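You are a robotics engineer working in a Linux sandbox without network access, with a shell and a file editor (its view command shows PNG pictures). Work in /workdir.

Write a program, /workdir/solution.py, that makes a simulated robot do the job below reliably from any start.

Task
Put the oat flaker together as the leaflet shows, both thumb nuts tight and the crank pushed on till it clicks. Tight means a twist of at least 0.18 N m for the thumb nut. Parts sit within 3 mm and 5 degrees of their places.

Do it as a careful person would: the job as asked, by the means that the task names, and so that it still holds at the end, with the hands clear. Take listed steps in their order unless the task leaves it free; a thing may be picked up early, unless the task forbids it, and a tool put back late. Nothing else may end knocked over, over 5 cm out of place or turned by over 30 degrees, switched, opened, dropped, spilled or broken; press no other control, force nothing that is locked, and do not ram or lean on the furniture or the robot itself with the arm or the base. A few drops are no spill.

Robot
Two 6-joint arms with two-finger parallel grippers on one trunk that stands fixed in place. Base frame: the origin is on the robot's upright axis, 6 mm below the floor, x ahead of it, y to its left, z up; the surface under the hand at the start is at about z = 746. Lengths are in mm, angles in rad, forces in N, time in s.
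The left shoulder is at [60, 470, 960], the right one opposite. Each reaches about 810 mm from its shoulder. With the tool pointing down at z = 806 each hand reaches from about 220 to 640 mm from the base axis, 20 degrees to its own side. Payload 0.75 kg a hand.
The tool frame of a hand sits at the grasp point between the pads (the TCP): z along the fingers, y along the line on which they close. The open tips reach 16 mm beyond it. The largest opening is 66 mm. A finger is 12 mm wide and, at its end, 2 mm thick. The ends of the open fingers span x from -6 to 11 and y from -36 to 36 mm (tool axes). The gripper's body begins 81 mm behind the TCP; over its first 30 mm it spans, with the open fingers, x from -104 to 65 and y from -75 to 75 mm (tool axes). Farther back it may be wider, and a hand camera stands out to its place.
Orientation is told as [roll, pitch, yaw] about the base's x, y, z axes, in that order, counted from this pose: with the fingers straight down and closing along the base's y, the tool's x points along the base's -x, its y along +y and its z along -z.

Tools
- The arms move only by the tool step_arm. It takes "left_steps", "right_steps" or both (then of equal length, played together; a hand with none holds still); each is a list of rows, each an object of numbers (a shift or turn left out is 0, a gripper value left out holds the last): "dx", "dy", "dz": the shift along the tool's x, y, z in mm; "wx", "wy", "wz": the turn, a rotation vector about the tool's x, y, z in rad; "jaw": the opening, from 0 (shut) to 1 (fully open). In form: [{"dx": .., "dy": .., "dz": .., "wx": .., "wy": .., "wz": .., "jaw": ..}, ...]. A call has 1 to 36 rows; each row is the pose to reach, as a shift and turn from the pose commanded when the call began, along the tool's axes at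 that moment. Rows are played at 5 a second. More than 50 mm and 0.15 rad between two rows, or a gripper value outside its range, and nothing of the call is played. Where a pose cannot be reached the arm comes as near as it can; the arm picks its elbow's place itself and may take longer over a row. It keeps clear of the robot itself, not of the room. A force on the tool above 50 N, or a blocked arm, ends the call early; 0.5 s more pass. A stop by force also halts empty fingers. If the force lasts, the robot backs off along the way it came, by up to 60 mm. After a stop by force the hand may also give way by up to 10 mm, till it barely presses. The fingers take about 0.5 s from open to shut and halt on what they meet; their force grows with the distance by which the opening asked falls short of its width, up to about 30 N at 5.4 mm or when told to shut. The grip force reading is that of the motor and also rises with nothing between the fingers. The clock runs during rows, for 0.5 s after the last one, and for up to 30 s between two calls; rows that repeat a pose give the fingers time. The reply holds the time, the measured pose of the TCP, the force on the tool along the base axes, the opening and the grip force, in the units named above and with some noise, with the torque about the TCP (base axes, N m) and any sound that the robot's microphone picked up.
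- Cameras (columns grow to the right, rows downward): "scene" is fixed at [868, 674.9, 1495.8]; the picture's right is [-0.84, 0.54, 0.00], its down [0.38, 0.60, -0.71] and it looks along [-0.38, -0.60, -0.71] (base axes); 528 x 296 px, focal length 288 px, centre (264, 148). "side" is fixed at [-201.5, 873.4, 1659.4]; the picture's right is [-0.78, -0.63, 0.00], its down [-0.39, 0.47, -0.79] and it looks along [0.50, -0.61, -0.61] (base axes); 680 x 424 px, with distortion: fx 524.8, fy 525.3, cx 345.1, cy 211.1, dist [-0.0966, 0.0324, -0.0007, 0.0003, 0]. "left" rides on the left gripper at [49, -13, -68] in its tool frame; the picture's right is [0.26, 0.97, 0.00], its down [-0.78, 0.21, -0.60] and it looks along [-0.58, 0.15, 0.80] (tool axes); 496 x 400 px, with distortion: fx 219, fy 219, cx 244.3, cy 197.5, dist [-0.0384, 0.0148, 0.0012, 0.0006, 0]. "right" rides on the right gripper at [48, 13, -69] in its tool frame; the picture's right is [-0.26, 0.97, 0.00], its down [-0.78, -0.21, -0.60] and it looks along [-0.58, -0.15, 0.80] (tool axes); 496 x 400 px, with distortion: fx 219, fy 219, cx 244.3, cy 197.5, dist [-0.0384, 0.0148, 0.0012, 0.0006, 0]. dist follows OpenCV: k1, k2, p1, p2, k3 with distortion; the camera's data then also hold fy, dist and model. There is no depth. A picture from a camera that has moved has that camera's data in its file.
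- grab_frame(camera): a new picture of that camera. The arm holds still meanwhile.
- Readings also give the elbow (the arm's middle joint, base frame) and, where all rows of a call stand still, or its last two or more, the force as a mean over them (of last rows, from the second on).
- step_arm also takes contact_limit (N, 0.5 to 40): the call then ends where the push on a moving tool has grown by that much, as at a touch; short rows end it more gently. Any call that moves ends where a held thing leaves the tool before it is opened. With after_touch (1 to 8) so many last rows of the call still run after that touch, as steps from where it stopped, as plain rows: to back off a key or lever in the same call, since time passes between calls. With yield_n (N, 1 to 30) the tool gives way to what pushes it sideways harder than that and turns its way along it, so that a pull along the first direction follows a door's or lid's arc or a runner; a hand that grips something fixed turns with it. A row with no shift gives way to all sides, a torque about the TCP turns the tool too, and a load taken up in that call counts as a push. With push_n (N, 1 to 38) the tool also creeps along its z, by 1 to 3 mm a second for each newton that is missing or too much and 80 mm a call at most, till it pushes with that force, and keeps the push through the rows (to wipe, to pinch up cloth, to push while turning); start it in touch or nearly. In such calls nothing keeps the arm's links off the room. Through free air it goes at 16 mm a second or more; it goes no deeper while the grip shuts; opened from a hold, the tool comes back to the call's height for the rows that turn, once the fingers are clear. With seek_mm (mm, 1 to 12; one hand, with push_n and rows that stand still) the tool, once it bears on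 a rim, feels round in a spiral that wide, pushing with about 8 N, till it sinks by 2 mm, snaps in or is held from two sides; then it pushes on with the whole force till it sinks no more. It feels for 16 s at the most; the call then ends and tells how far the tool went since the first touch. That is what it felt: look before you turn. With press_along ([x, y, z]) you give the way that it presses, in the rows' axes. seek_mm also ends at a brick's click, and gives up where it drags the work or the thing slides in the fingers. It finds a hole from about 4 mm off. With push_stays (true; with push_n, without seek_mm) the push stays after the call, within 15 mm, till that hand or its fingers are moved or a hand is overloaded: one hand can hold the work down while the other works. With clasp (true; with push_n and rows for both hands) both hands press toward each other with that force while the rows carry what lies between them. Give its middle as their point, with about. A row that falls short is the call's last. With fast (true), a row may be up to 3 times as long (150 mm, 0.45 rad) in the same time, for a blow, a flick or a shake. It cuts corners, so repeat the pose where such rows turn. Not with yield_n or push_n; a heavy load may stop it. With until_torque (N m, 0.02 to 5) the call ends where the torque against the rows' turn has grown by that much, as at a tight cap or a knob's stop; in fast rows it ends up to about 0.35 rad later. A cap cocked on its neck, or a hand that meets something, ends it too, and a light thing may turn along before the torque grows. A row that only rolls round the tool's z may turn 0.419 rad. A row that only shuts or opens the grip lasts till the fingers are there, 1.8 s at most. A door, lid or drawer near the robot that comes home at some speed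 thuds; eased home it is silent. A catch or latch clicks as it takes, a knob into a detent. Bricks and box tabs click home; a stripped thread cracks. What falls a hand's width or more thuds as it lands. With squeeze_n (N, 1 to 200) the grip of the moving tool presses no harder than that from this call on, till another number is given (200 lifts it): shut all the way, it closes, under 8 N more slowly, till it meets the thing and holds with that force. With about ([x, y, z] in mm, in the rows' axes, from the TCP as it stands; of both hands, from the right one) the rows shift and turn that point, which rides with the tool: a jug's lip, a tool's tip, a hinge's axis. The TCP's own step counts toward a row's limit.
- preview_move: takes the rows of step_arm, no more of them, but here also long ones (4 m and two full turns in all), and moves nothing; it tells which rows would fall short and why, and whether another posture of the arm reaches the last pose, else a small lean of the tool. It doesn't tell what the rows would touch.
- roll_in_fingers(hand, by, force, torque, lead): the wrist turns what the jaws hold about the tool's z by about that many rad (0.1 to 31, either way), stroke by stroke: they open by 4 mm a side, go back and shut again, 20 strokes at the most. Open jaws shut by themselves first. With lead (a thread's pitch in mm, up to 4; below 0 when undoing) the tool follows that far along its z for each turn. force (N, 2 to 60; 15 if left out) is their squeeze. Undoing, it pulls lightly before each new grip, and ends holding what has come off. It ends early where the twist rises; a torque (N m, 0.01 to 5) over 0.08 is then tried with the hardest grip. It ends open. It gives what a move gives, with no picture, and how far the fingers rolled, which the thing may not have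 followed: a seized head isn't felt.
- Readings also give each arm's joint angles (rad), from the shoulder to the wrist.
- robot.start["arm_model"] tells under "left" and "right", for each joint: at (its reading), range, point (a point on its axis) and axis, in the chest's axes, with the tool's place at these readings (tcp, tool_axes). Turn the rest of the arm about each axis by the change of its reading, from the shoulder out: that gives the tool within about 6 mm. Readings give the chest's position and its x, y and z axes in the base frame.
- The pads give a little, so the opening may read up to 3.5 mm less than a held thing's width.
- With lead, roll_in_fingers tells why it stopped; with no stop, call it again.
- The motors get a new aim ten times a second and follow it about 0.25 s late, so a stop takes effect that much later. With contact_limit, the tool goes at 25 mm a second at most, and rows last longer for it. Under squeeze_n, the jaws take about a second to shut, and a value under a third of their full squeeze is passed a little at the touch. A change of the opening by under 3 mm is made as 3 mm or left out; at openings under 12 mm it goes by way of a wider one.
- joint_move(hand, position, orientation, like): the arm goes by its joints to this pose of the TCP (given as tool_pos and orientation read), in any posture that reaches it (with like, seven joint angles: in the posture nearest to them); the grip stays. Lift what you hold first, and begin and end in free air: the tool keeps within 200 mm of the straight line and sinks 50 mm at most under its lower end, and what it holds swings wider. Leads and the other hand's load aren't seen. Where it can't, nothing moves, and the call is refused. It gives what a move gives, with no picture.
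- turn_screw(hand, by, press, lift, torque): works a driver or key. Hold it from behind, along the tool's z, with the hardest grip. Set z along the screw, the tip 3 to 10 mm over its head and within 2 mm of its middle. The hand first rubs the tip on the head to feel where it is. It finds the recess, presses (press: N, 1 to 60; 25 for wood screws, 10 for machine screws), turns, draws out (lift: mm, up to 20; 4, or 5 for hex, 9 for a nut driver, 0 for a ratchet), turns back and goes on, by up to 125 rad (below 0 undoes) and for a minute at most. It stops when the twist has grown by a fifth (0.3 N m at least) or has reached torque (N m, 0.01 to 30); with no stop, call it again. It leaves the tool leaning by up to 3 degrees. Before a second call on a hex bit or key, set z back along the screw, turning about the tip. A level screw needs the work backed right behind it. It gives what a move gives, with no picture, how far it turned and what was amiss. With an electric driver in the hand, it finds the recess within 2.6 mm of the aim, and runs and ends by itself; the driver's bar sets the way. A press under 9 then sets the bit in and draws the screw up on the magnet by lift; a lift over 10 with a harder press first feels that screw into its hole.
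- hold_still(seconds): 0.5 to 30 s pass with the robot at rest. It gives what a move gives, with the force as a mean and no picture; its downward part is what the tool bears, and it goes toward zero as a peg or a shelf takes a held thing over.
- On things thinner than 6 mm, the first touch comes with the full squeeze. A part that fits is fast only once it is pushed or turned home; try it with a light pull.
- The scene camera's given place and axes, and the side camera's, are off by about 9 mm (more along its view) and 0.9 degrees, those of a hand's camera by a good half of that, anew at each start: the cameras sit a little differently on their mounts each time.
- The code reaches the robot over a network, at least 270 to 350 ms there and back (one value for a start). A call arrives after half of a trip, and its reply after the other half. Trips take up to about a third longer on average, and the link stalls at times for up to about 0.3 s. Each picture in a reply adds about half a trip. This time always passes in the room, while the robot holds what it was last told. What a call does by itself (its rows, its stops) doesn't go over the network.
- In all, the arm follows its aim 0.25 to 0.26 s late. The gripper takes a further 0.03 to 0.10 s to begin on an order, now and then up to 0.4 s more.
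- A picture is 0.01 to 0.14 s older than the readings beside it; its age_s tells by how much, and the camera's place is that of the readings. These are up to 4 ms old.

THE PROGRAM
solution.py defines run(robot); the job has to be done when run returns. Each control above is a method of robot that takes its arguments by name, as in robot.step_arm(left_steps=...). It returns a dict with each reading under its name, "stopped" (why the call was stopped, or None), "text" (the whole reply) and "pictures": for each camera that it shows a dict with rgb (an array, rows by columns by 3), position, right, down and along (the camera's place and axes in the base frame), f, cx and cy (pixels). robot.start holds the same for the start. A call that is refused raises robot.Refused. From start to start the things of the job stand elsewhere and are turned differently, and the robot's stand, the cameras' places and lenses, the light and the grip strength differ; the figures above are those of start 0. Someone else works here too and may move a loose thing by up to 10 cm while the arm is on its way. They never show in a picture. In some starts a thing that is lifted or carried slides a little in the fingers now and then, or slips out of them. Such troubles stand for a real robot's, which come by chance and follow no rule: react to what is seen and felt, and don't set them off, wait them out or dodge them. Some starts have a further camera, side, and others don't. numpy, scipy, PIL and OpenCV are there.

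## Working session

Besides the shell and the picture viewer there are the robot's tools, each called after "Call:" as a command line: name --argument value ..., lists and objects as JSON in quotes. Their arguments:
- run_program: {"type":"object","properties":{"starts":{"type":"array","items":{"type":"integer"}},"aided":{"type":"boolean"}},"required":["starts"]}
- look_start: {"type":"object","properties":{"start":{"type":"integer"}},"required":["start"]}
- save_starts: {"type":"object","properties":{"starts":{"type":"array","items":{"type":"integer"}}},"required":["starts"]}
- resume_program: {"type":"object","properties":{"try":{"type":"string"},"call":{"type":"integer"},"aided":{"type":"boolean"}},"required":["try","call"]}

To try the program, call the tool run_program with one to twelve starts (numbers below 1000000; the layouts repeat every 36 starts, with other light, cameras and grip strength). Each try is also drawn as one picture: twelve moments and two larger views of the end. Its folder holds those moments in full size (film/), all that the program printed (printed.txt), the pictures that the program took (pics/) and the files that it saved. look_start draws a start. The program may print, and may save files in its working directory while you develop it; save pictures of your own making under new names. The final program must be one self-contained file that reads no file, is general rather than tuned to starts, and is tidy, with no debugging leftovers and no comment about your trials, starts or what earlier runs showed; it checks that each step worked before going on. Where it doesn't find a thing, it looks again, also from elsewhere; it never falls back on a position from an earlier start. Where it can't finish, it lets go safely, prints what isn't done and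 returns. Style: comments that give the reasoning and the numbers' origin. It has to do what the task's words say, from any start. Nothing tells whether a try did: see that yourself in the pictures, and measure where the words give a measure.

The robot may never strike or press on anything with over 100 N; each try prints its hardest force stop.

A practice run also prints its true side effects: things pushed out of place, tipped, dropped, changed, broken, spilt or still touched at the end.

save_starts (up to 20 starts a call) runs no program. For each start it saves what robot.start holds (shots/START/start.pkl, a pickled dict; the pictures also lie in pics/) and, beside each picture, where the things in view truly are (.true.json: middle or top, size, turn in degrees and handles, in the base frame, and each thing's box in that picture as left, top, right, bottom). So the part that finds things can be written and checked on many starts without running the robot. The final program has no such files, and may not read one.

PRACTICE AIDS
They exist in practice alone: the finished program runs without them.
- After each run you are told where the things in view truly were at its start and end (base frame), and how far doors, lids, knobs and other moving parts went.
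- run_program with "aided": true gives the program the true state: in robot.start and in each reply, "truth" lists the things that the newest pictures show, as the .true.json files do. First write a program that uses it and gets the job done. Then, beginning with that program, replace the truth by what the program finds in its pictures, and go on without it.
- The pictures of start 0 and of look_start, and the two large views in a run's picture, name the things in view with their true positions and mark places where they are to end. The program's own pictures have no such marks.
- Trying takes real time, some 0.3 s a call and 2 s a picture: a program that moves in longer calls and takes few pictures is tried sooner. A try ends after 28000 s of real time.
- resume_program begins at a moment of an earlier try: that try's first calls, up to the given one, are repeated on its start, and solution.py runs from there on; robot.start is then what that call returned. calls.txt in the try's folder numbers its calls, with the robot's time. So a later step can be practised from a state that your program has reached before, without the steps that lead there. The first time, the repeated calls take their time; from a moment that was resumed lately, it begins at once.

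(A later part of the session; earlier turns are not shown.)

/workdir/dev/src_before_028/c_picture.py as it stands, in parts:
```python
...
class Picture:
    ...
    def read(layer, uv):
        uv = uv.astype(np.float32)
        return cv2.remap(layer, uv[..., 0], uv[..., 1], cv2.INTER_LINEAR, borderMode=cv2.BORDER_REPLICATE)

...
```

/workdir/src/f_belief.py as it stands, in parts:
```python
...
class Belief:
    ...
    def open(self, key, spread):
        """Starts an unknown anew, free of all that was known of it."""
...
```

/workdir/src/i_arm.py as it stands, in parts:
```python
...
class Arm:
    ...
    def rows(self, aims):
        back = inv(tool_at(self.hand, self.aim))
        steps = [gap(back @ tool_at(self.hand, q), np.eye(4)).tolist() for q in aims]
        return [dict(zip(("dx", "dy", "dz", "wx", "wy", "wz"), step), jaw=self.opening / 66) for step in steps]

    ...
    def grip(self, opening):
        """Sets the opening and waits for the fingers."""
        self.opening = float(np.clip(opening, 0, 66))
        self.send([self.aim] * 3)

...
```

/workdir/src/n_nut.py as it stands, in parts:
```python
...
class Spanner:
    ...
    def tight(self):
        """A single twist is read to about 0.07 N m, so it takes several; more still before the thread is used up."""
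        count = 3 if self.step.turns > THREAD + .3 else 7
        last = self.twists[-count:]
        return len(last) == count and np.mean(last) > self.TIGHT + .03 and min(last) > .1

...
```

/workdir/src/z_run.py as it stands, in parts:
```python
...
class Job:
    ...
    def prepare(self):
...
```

View /workdir/runs/031_start6/film.png

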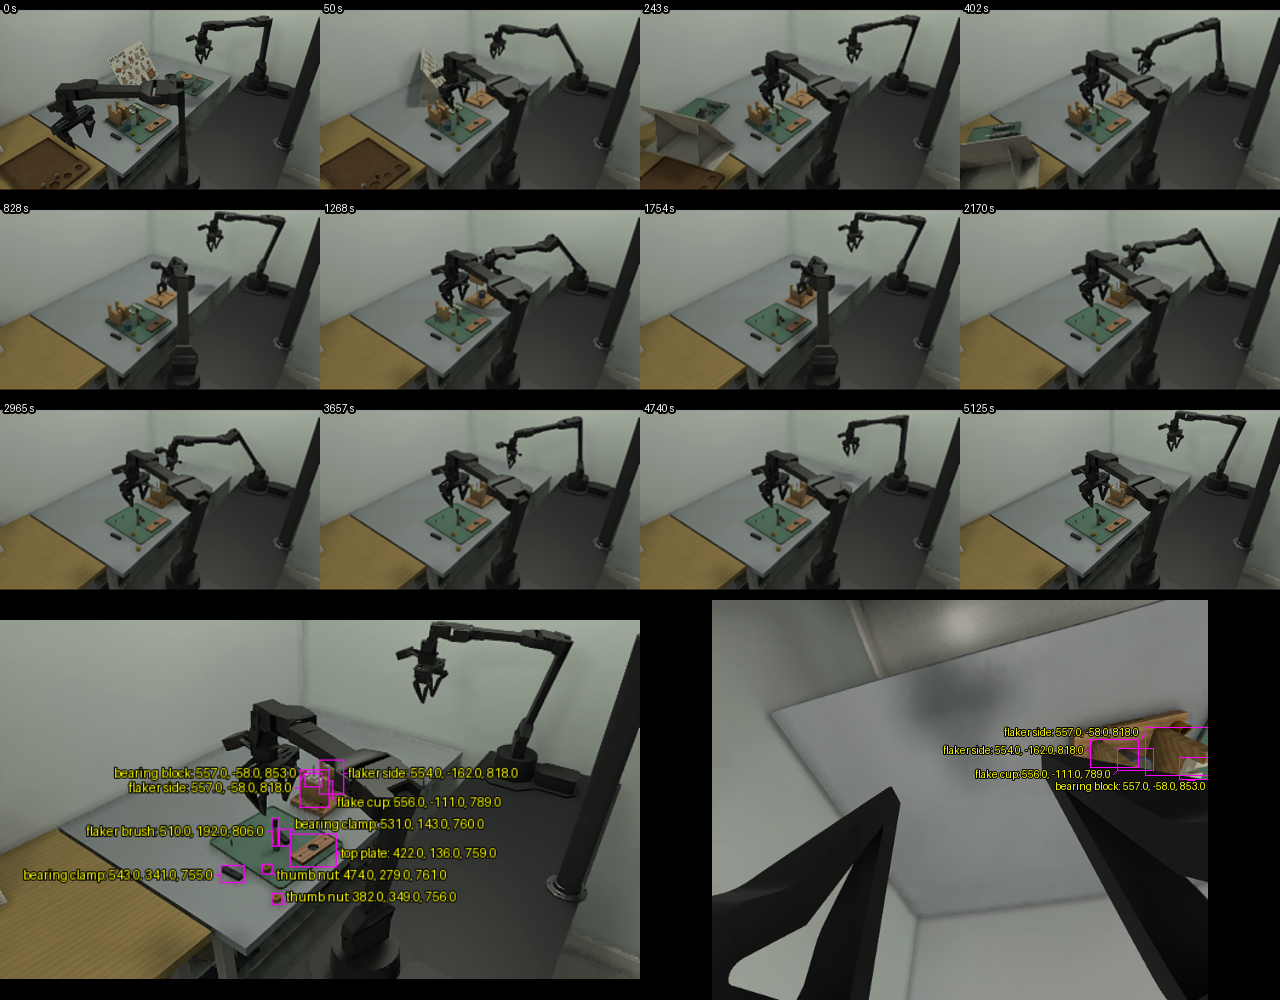

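```bash
cd /workdir
python - <<'E'
import re,glob,numpy as np
for f in sorted(glob.glob('/workdir/runs/031_*/log.txt')):
    L=open(f).read(); rows=[]
    for pic in L.split(' PIC ')[1:]:
        m=re.search(r'match base share ([\d.]+) len (\d+) seen ([\d.]+)',pic)
        if m: rows.append((int(pic.split()[0]),float(m[1]),int(m[2]),float(m[3])))
    r=np.array(rows)
    if len(r)>3: print(f.split('/')[-2][9:],len(r),np.percentile(r[:,1],[5,50]).round(2),[tuple(x) for x in rows if x[1]<.45][:7])
    # nuts
    for part in L.split('TWIST')[:-1]:
        s=re.findall(r'STROKE turns ([\d.]+) twist (-?[\d.]+)',part)
        print('     ',' '.join('%s:%d'%(a,float(b)*100) for a,b in s if float(a)>4.6))
E
```

```text
0 16 [0.67 0.76] []
10 47 [0.03 0.11] [(109, 0.15, 968, 0.37), (122, 0.03, 630, 0.35), (124, 0.07, 597, 0.42), (127, 0.08, 618, 0.3), (134, 0.12, 570, 0.32), (135, 0.03, 632, 0.39), (136, 0.16, 432, 0.31)]
      4.89:1 5.33:4 5.78:0 5.89:10 6.00:37 6.11:41 6.22:43 6.33:49 6.44:48
2 26 [0.64 0.72] []
      4.67:0 5.44:-1 5.56:-3 5.67:3 5.78:2 5.89:-3 6.00:4 6.11:-1 6.22:5 6.33:1 6.44:3 6.56:2 6.67:2 6.78:-1 6.89:0 7.00:-1 7.11:1 7.22:3 7.33:19 7.44:24 7.56:27
      4.67:-3 5.44:-3 5.56:-3 5.67:3 5.78:2 5.89:-1 6.00:6 6.11:2 6.22:3 6.33:4 6.44:2 6.56:-3 6.67:0 6.78:1 6.89:5 7.00:-5 7.11:1 7.22:3 7.33:27 7.44:39 7.56:40
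20 24 [0.57 0.72] [(27, 0.32, 2107, 0.58)]
      4.67:1 5.44:3 5.56:3 5.67:2 5.78:3 5.89:1 6.00:1 6.11:7 6.22:-1 6.33:3 6.44:8 6.56:8 6.67:37 6.78:20 6.89:16
      4.72:10 5.00:-4 5.28:-5 5.56:-13 5.67:-18 5.78:-2 5.89:-19 6.00:-16 6.11:-9 6.22:-7 6.33:-10 6.44:-16 6.56:13 6.67:30 6.78:37
21 24 [0.41 0.74] [(156, 0.34, 327, 0.33), (157, 0.38, 317, 0.31)]
      4.72:-13 5.00:-10 5.28:-25 5.56:-11 5.67:-19 5.78:-21 5.89:-22 6.00:-18 6.11:-19 6.22:-19 6.33:-15 6.44:-27 6.56:-21 6.67:9 6.78:-32 6.89:-25 7.00:5 7.11:5 7.22:10 7.33:36 7.44:41 7.56:34
      4.67:-20 4.89:3 5.11:-21 5.33:-14 5.56:0 5.78:-14 5.89:-9 6.00:-15 6.11:-9 6.22:-26 6.33:-5 6.44:-19 6.56:-24 6.67:-9 6.78:-9 6.89:-23 7.00:-13 7.11:-9 7.22:22 7.33:28 7.44:27
22 27 [0.6  0.73] []
      4.67:4 5.44:4 5.56:4 5.67:6 5.78:1 5.89:6 6.00:12 6.11:21 6.22:33 6.33:40 6.44:37
      4.67:4 5.44:-1 5.56:-5 5.67:2 5.78:2 5.89:5 6.00:-4 6.11:28 6.22:44 6.33:43 6.44:35
25 27 [0.6 0.7] []
      4.67:28 4.78:-11 4.89:-13 5.11:60 5.22:37 5.33:31 5.44:38 5.56:40 5.67:54 5.78:48
      4.67:2 5.06:57 5.17:49 5.28:56 5.39:39 5.50:45 5.61:37 5.72:30
3 21 [0.61 0.72] []
32 25 [0.65 0.73] []
      4.67:2 5.44:26 5.56:9 5.67:14 5.78:5 5.89:16 6.00:0 6.11:14 6.22:14 6.33:13 6.44:11 6.56:11 6.67:20 6.78:15 6.89:17 7.00:16 7.11:18 7.22:15 7.33:20 7.44:18 7.56:21 7.67:23 7.78:18 7.89:15 8.00:19 8.11:20
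      4.67:1 5.44:36 5.56:36 5.67:32 5.78:31 5.89:28 6.00:28 6.11:33
6 225 [0.58 0.68] []
8 19 [0.56 0.77] [(140, 0.04, 854, 0.45)]
      4.67:-10 5.00:-14 5.33:13 5.67:77 5.78:63 5.89:52 6.00:56 6.11:31 6.22:47
```

```bash
cd /workdir; wc src/*.py dev/hooks.py
```

```text
   107    353   2390 src/a_head.py
   145   1004   7248 src/b_shape.py
   228   1712  12451 src/c_picture.py
    75    534   3638 src/d_links.py
   161   1298   8340 src/e_parts.py
   184    986   7861 src/f_belief.py
   169   1248   9921 src/g_search.py
   102    815   5811 src/h_room.py
   261   1793  14315 src/i_arm.py
   297   1942  16101 src/j_scout.py
   178   1320   9648 src/k_plan.py
    63    463   3182 src/l_steps.py
   230   1293  11213 src/m_fit.py
    93    612   5092 src/n_nut.py
    84    476   4047 src/o_crank.py
   109    484   4708 src/z_run.py
   117    485   7481 dev/hooks.py
  2603  16818 133447 total
```

```bash
cd /workdir; cat src/a_head.py src/e_parts.py src/f_belief.py
```

```text
"""Puts the oat flaker together.  Lengths are in mm, angles in rad."""
import collections
import contextlib
import itertools
import math

import cv2
import numpy as np
from scipy.spatial import ConvexHull
from scipy.spatial.transform import Rotation

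cv2.setNumThreads(1)
X, Y, Z = np.eye(3)
DEG = math.pi / 180
HANDS = ("left", "right")
OTHER = {"left": "right", "right": "left"}
SIDE = {"left": 1, "right": -1}


# ---------------------------------------------------------------- poses

def unit(v):
    return v / (np.linalg.norm(v, axis=-1, keepdims=True) + 1e-12)


def skew(v):
    return np.array([[0, -v[2], v[1]], [v[2], 0, -v[0]], [-v[1], v[0], 0]])


def rot(w):
    """Rotation matrix of a rotation vector."""
    return cv2.Rodrigues(np.asarray(w, float))[0]


def rotvec(R):
    return Rotation.from_matrix(R).as_rotvec()


def wrap(a, period=2 * math.pi):
    return (a + period / 2) % period - period / 2


def pose(p=(0, 0, 0), R=None):
    T = np.eye(4)
    T[:3, 3] = p
    if R is not None:
        T[:3, :3] = R
    return T


def inv(T):
    return np.linalg.inv(T)


def carry(T, points):
    """Points taken along by a pose; with many poses, one row of points for each."""
    return np.asarray(points, float) @ T[..., :3, :3].swapaxes(-1, -2) + (T[:3, 3] if T.ndim == 2 else T[:, None, :3, 3])


def nudge(T, d):
    """T shifted by d[:3] and turned by d[3:6] about its own origin, both along the outer axes."""
    return pose(T[:3, 3] + d[:3], rot(d[3:6]) @ T[:3, :3])


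def gap(A, B):
    """The nudge that takes B to A."""
    return np.r_[A[:3, 3] - B[:3, 3], rotvec(A[:3, :3] @ B[:3, :3].T)]


def lever(r):
    """How a nudge of one point shows at a point r farther on the same rigid thing."""
    A = np.eye(6)
    A[:3, 3:] = -skew(r)
    return A


def both(R):
    """Turns both halves of a nudge."""
    return np.kron(np.eye(2), R)


def shifted(T, v):
    return pose(T[:3, 3] + v, T[:3, :3])


def yaw_of(T):
    return math.atan2(T[1, 0] - T[0, 1], T[0, 0] + T[1, 1])


def level(p, yaw=0.0):
    return pose(p, rot(yaw * Z))


def between(A, B, t):
    return nudge(A, t * gap(B, A))


class Trouble(Exception):
    """A step has not worked; the message says what was seen or felt."""


class Stopped(Trouble):
    """The robot has ended a move early."""


class NoWay(Trouble):
    """A move was not begun, as there is no room or reach for it."""
# ---------------------------------------------------------------- the kit and the hand

# The kit's sizes were measured in close pictures and are given for its largest make; all parts
# share one factor, which is estimated.  Each part's frame is as in the finished flaker: x away
# from the robot, z up, the origin under its middle.
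ROD_Y, ROD_TOP = 56.0, 142.9
SADDLE, BLOCK_HIGH, CLAMP_HIGH, PLATE_HIGH = 85.5, 19.6, 16.0, 14.0
SEAT_X, SEAT_FLOOR, SHAFT = 17.5, 9.0, 4.9
SOCKET = np.array([-52., 84, 0])
BASE_HIGH, TRAY, TRAY_FLOOR = 24.0, np.array([163, 138]), 5.0


def mirrored(half):
    return half + [(-u, v) for u, v in half[::-1]]


def base_shape():
    s = Shape(2).prism(oblong(75, 100), X, Y, -17.8, 0).box((-75, 75), (-100, 100), (-BASE_HIGH, 0))
    for y in (ROD_Y, -ROD_Y):
        groove = [np.array([u, v + y, 0]) for u, v in oblong(55.7, 9.77)]
        for a, b in zip(groove, groove[1:] + groove[:1]):
            s.line(a, b, Z, unit(np.cross(Z, b - a)), hole=1)
        s.lathe([(2.8, 0), (2.8, ROD_TOP - 1)], y * Y).ring(y * Y + ROD_TOP * Z, 2.1)
    s.lathe([(10.3, 0), (10.3, 21.7)], SOCKET).ring(SOCKET + 21.7 * Z, 10.3).ring(SOCKET + 21.7 * Z, 7.4, hole=1)
    return s.ring(0 * Z, 26.4, hole=1)


def side_shape():
    post = [(55.2, 110), (51.6, 115.4), (40.6, 115.4), (37, 110), (37, SADDLE)]
    s = Shape(2).prism(mirrored([(55.2, 0)] + post), X, Z, -9, 9).box((-55.2, 55.2), (-9, 9), (0, SADDLE))
    for sign in (1, -1):
        s.solid([(sign * u, y, v) for u, v in [(55.2, SADDLE)] + post for y in (-9, 9)])
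    return s.ring(SADDLE * Z, 3.6, hole=1)


def block_shape():
    h, a, b = BLOCK_HIGH, SEAT_X + 5.4, SEAT_X - 5.4
    half = [(36.6, 0), (36.6, h), (a + 1.3, h), (a, h - 2), (a, SEAT_FLOOR), (b, SEAT_FLOOR), (b, h - 2), (b - 1.3, h)]
    s = Shape(1.2).prism(mirrored(half), X, Z, -9, 9).box((-36.6, 36.6), (-9, 9), (0, SEAT_FLOOR))
    for xs in ((-36.6, -a), (-b, b), (a, 36.6)):
        s.box(xs, (-9, 9), (0, h))
    return s.ring(h * Z, 3.55, hole=1).ring(0 * Z, 3.55, -Z, hole=1)


def slab_shape(a, b, h, holes):
    s = Shape(1.3).prism(oblong(a, b), X, Y, 0, h).box((-a, a), (-b, b), (0, h))
    for y, r, kind in holes:
        s.ring(y * Y + h * Z, r, hole=kind).ring(y * Y, r, -Z, hole=kind)
    return s


def roller_shape(right_end):
    s = Shape().lathe([(17, -43.5), (17, 43.5)], axis=Y).ring(43.5 * Y, 17, Y).ring(-43.5 * Y, 17, -Y)
    s.lathe([(SHAFT, 43.5), (SHAFT, 67.4)], axis=Y).ring(67.4 * Y, SHAFT, Y)
    return s.lathe([(SHAFT, -right_end), (SHAFT, -43.5)], axis=Y).ring(-right_end * Y, SHAFT, -Y)


def crank_shape():
    """The origin is at the mouth of the hub."""
    s = Shape(1.2).lathe([(10.8, -24), (10.8, 0)], axis=Y).ring(0 * Y, 10.8, Y).ring(-24 * Y, 10.8, -Y)
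    s.prism([(-6.8, -79.6), (6.8, -79.6), (6.8, -10), (-6.8, -10)], X, Z, 19.4, 23.8)
    s.box((-6.8, 6.8), (-23.8, -19.4), (-79.6, 0)).ring(0 * Y, 5.3, Y, hole=1)
    return s.lathe([(10.8, -65), (10.8, -25)], -72 * Z, Y).ring(-72 * Z - 65.6 * Y, 9.8, -Y)


def hopper_shape():
    s = Shape(2).lathe([(16, 0), (16, 16), (48, 63), (48, 86)]).ring(0 * Z, 16, -Z)
    return s.ring(86 * Z, 48).ring(86 * Z, 45.3, hole=1)


def lid_shape():
    s = Shape().lathe([(50, 8), (50, 15)]).ring(8 * Z, 50, -Z).ring(15 * Z, 50).lathe([(43, 0), (43, 8)])
    return s.lathe([(8, 15), (8, 26)]).lathe([(12, 26), (12, 37)]).ring(26 * Z, 12, -Z).ring(38 * Z, 11)


def tray_shape(holders):
    a, b = TRAY
    s = Shape(4).prism([(a, 10 - b), (a, b - 10), (a - 10, b), (10 - a, b), (-a, b - 10), (-a, 10 - b),
                        (10 - a, -b), (a - 10, -b)], X, Y, 1, 10).box((-a, a), (-b, b), (0, TRAY_FLOOR))
    for sign in (1, -1):
        s.box(((a - 6) * sign, a * sign), (-b, b), (0, 11)).box((-a, a), ((b - 6) * sign, b * sign), (0, 11))
    for x, y, r, h in holders:
        s.solid(np.array([x, y, 0]) + np.r_[r * circle(Z, 8), r * circle(Z, 8) + h * Z])
    return s


SHAPES = {kind: shape.done(12 if "tray" in kind else 5) for kind, shape in {
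    "base": base_shape(), "side": side_shape(), "block": block_shape(), "crank": crank_shape(),
    "clamp": slab_shape(36.5, 9, CLAMP_HIGH, [(0, 3.57, 1)]), "hopper": hopper_shape(), "lid": lid_shape(),
    "plate": slab_shape(26.9, 74.9, PLATE_HIGH, [(0, 16.85, 2), (ROD_Y, 3.8, 1), (-ROD_Y, 3.8, 1)]),
    "long roller": roller_shape(91.4), "short roller": roller_shape(67.4),
    "nut": Shape(1).lathe([(7.8, 0), (7.8, 5)]).lathe([(12.5, 5), (12.5, 18)]).ring(5 * Z, 12.5, -Z)
    .ring(18 * Z, 12.5).ring(18 * Z, 3.05, hole=1),
    "cup": Shape().lathe([(24, 0), (27.9, 52)]).ring(0 * Z, 24, -Z).ring(52 * Z, 27.9).ring(52 * Z, 24.8, hole=2),
    "brush": Shape().lathe([(6.6, 0), (6.6, 22), (7.8, 45), (7, 78), (7, 90), (9.4, 115)]).ring(115 * Z, 9.4),
    "left tray": tray_shape([(-27, 22, 11, 27), (93.5, 40.5, 3, 36), (93.5, 100, 3, 36)]),
    "right tray": tray_shape([(95, 72, 21, 20)] + [(x, y, 10, 24) for x in (-120, -46) for y in (-9, 99)]),
}.items()}

# kg, from the volumes and materials
MASS = {"side": .12, "block": .03, "clamp": .03, "plate": .07, "nut": .05, "cup": .06, "brush": .015,
        "long roller": .3, "short roller": .3, "crank": .1, "hopper": .15, "lid": .07}


# The turns after which a part is as before: an axis, and into how many equal steps (0: any turn).
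SYMMETRY = {"side": (Z, 2), "block": (Z, 2), "clamp": (Z, 2), "plate": (Z, 2), "nut": (Z, 0), "cup": (Z, 0),
            "brush": (Z, 0), "hopper": (Z, 0), "lid": (Z, 0), "long roller": (Y, 0), "short roller": (Y, 0),
            "crank": (Z, 1)}


def turned(T, axis, steps):
    return T @ np.array([pose(R=rot(a * axis)) for a in np.linspace(0, 2 * math.pi, steps or 24, endpoint=False)])


# How a part lies when laid out (the crank flat, nuts also aslant on a tray's rim), and how
# else it may after a fall: turns from upright, in degrees.
LAID_OUT = {"crank": [-90 * Y], "nut": [0 * X, 35 * X]}
FALLEN = {"side": [90 * X, 90 * Y], "block": [90 * X, 180 * X], "clamp": [90 * X], "nut": [90 * X, 180 * X],
          "cup": [86 * X, 180 * X], "brush": [89 * X], "hopper": [57 * X, 90 * X, 180 * X],
          "lid": [149 * X, 180 * X], "crank": [90 * Y]}


def rests(kind, size, fallen=False):
    """The ways in which a part can lie: its pose over a spot, and the yaws that differ."""
    shape, (axis, steps), found = SHAPES[kind], SYMMETRY[kind], []
    for turn in LAID_OUT.get(kind, [0 * X]) + FALLEN.get(kind, []) * fallen:
        R = rot(turn * DEG)
        foot = np.r_[(R @ shape.middle)[:2], (shape.hull @ R[2]).min()]
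        step = min(30 * DEG, 9 / shape.radius)
        period = 2 * math.pi if abs(R[2] @ axis) < .99 else 2 * math.pi / steps if steps else step
        found.append((pose(-foot * size, R), np.arange(0, period, step)))
    return found


def finger_pose(sign, opening):
    return pose(sign * opening / 2 * Y, np.diag([1., sign, 1]))


# A finger in the tool frame, y counted from the inside of its tip.  The fingers part by 5
# degrees from the tips back.  The three edges are those that the hand's camera always sees.
TIP_FAR, TIP_NEAR, TIP_BACK = np.array([-1.6, 0, 16.3]), np.array([8.1, 0, 16.3]), np.array([8.1, 2.1, 16.3])
INNER_END, OUTER_END = np.array([-22.1, 5.6, -40.6]), np.array([14.6, 15.8, -15.6])
FINGER = (Shape().solid([TIP_FAR, TIP_NEAR, TIP_BACK, TIP_FAR + 2.1 * Y, OUTER_END, (-13, 15.8, -15.6), INNER_END,
                         (19, 5.2, -36), (19, 25, -36), (-22, 27, -40.6)])
          .solid([(x, y, z) for y in (6, 28) for x, z in [(-22, -40), (19, -35), (27, -41), (31, -49), (29, -56),
                                                          (21, -80), (-21, -80), (-25, -54)]]).done())
# the rail, the motor and wrist, the housing on the far side and the camera
PALM = (Shape().box((-22, 22), (-76, 76), (-107, -79)).box((-35, 35), (-34, 34), (-230, -107))
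        .box((-120, -35), (-23, 23), (-146, -98)).box((20, 65), (-24, 24), (-95, -71)).done(10))
# The robot's own deck, which overhangs the table when the robot stands close.
DECK = Shape().box((-200, 185), (-610, 610), (785, 835)).done(500)


def open_fingers():
    s = Shape(1).box((0, 1), (0, 1), (-200, -199))
    for sign in (1, -1):
        for a, b in ((TIP_FAR, INNER_END), (TIP_BACK, OUTER_END), (TIP_FAR, TIP_NEAR)):
            s.line(*carry(finger_pose(sign, 66), [a, b]), -Z, Z)
    return s.done()


# ---------------------------------------------------------------- what the robot knows

class Body:
    """A thing in the room.  T is its pose in the base frame or, while held, in that hand's tool frame."""

    def __init__(self, kind, T):
        self.kind, self.T, self.hand, self.fitted = kind, T, None, False
        self.shape = SHAPES[kind]


class Belief:
    """A Kalman filter over the arms' errors, the kit's size and the poses of all things.

    The readings are off by up to 30 mm at the fingers, but nearly all of that is a fixed zero
    error of each joint, plus its give under load and the camera's seat on the hand.  What is
    left ("play") is about 1.5 mrad a joint and changes as the arm travels.
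    """

    PLAY = .0015
    # what a match can't tell better, however long its edges: blur and the shape's own error
    FLOOR = np.diag(np.array([.12, .12, .3, .0015, .0015, .001, .002]) ** 2)

    def __init__(self):
        self.slots, self.x, self.P, self.bodies = {}, np.zeros(0), np.zeros((0, 0)), []
        self.q = {hand: np.zeros(6) for hand in HANDS}
        self.jaws = dict.fromkeys(HANDS, 66.0)
        for hand in HANDS:
            self.open(("zero", hand), [.025, .025, .025, .04, .03, .04])
            self.open(("give", hand), [0, .001, .002, .004, .004, 0])
            self.open(("play", hand), [self.PLAY] * 6)
            self.open(("seat", hand), [4, 4, 4, .009, .009, .009])
        self.open("size", [.03])
        self.x[self.slots["size"]] = .96
        self.first = self.P.copy()

    def open(self, key, spread):
        """Starts an unknown anew, free of all that was known of it."""
        if key not in self.slots:
            n = len(self.x)
            self.slots[key] = slice(n, n + len(spread))
            self.x, self.P = np.pad(self.x, (0, len(spread))), np.pad(self.P, (0, len(spread)))
        s = self.slots[key]
        self.P[s], self.P[:, s] = 0, 0
        self.P[s, s] = np.diag(np.square(spread))

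    def add(self, body, spread):
        if body not in self.bodies:
            self.bodies.append(body)
        self.open(body, spread)
        return body

    def loosen(self, key, spread):
        s = self.slots[key]
        self.P[s, s] += np.diag(np.square(spread))

    def jolt(self, bodies, spread):
        """These bodies may have moved as one, by a nudge of the first."""
        A = self.rows(*[(body, lever(body.T[:3, 3] - bodies[0].T[:3, 3]).T) for body in bodies])
        self.P += A.T * np.square(spread) @ A

    def __getitem__(self, key):
        return self.x[self.slots[key]]

    def doubt(self, key):
        return np.sqrt(np.diag(self.P)[self.slots[key]])

    @property
    def size(self):
        return self["size"][0]

    def held(self, hand):
        return next((body for body in self.bodies if body.hand == hand), None)

    def moved(self, hand, q):
        """Takes new joint readings; the play is forgotten over about half a radian of travel."""
        keep, s = math.exp(-np.linalg.norm(q - self.q[hand]) / .5), self.slots["play", hand]
        self.x[s] *= keep
        self.P[s] *= keep
        self.P[:, s] *= keep
        self.loosen(("play", hand), [self.PLAY * math.sqrt(1 - keep * keep)] * 6)
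        self.q[hand] = q

    def torques(self, hand, q):
        return weight_torques(hand, q, MASS[self.held(hand).kind] if self.held(hand) else 0)

    def error(self, hand, q):
        """The true joint angles less the read ones."""
        return self["zero", hand] + self["play", hand] + self["give", hand] * self.torques(hand, q)

    def rows(self, *terms):
        H = np.zeros((len(terms[0][1]), len(self.x)))
        for key, block in terms:
            H[:, self.slots[key]] += block
        return H

    def tool(self, hand):
        return tool_at(hand, self.q[hand] + self.error(hand, self.q[hand]))

    def camera(self, hand):
        return self.tool(hand) @ nudge(MOUNT[hand], self["seat", hand])

    def where(self, body):
        return self.tool(body.hand) @ body.T if body.hand else body.T

    def tool_rows(self, hand):
        """How the tool's pose changes with the unknowns."""
        q = self.q[hand]
        J = jacobian(hand, q + self.error(hand, q))
        return self.rows((("zero", hand), J), (("play", hand), J), (("give", hand), J * self.torques(hand, q)))

    def riding_rows(self, hand, point, key=None):
        """The same for a point that rides on the tool and has an unknown nudge of its own there."""
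        T = self.tool(hand)
        H = lever(point - T[:3, 3]) @ self.tool_rows(hand)
        return H if key is None else H + self.rows((key, both(T[:3, :3])))

    def body_rows(self, body):
        if body.hand:
            return self.riding_rows(body.hand, self.where(body)[:3, 3], body)
        return self.rows((body, np.eye(6)))

    def sight(self, hand, T, rows, sized=True):
        """A pose as that hand's camera has it, and how it and the size change with the unknowns."""
        C = self.camera(hand)
        H = rows - lever(T[:3, 3] - C[:3, 3]) @ self.riding_rows(hand, C[:3, 3], ("seat", hand))
        return inv(C) @ T, np.r_[both(C[:3, :3].T) @ H, self.rows(("size", np.eye(1) * sized))]

    def learn(self, H, info, pull):
        """Takes in a measurement of H x, given as inverse covariance and gradient at the present mean."""
        PH = self.P @ H.T
        gain = PH @ np.linalg.inv(np.eye(len(H)) + info @ H @ PH)
        self.x += gain @ pull
        self.P -= gain @ info @ PH.T
        self.P = (self.P + self.P.T) / 2
        for body in self.bodies:
            body.T = nudge(body.T, self[body])
            self.x[self.slots[body]] = 0

    def accept(self, match, M, H, size):
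        """Takes in a match of something that was expected at M with that size."""
        damp = np.linalg.inv(np.eye(7) + match.info @ self.FLOOR)
        miss = np.r_[gap(match.T, M), match.size - size]
        self.learn(H, damp @ match.info, damp @ (match.info @ miss + match.pull))

    def tie(self, body, T, hand, H, spread):
        """Gives a body a new pose that changes with the unknowns by H, and has some doubt of its own."""
        F = np.eye(len(self.x))
        F[self.slots[body]] = H
        body.T, body.hand, self.P = T, hand, F @ self.P @ F.T
        self.loosen(body, spread)

    def release(self, body, spread):
        """Lets a held body stand in the room."""
        self.tie(body, self.where(body), None, self.body_rows(body), spread)

    def rest_on(self, body, T, support, spread):
        self.tie(body, T, None, lever(T[:3, 3] - support.T[:3, 3]) @ self.body_rows(support), spread)

    def covers(self, hand, but=()):
        """All that may hide something from that hand's camera, in the camera's frame."""
        back = inv(self.camera(hand))
        found = [(b.shape, back @ self.where(b), self.size, 1.0) for b in self.bodies if b not in but]
        found.append((DECK, back, 1, 4))
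        for other in HANDS:
            T = back @ self.tool(other)
            found += [(FINGER, T @ finger_pose(sign, self.jaws[other]), 1, .6 if other == hand else 2.5)
                      for sign in (1, -1)]
            if other != hand:
                found.append((PALM, T, 1, 4))
        return found

    def match(self, hand, pic, body, extra=None, tries=4):
        """Looks for a body near where it is expected; `extra` is further doubt about its pose."""
        M, H = self.sight(hand, self.where(body), self.body_rows(body))
        P = H @ self.P @ H.T + self.FLOOR
        if extra is not None:
            R = both(self.camera(hand)[:3, :3].T)
            P[:6, :6] += R @ np.diag(np.square(extra)) @ R.T
        return Match(pic, body.shape, M, self.size, P, self.covers(hand, [body]), tries)

    def take(self, hand, body, match):
        self.accept(match, *self.sight(hand, self.where(body), self.body_rows(body)), self.size)
```

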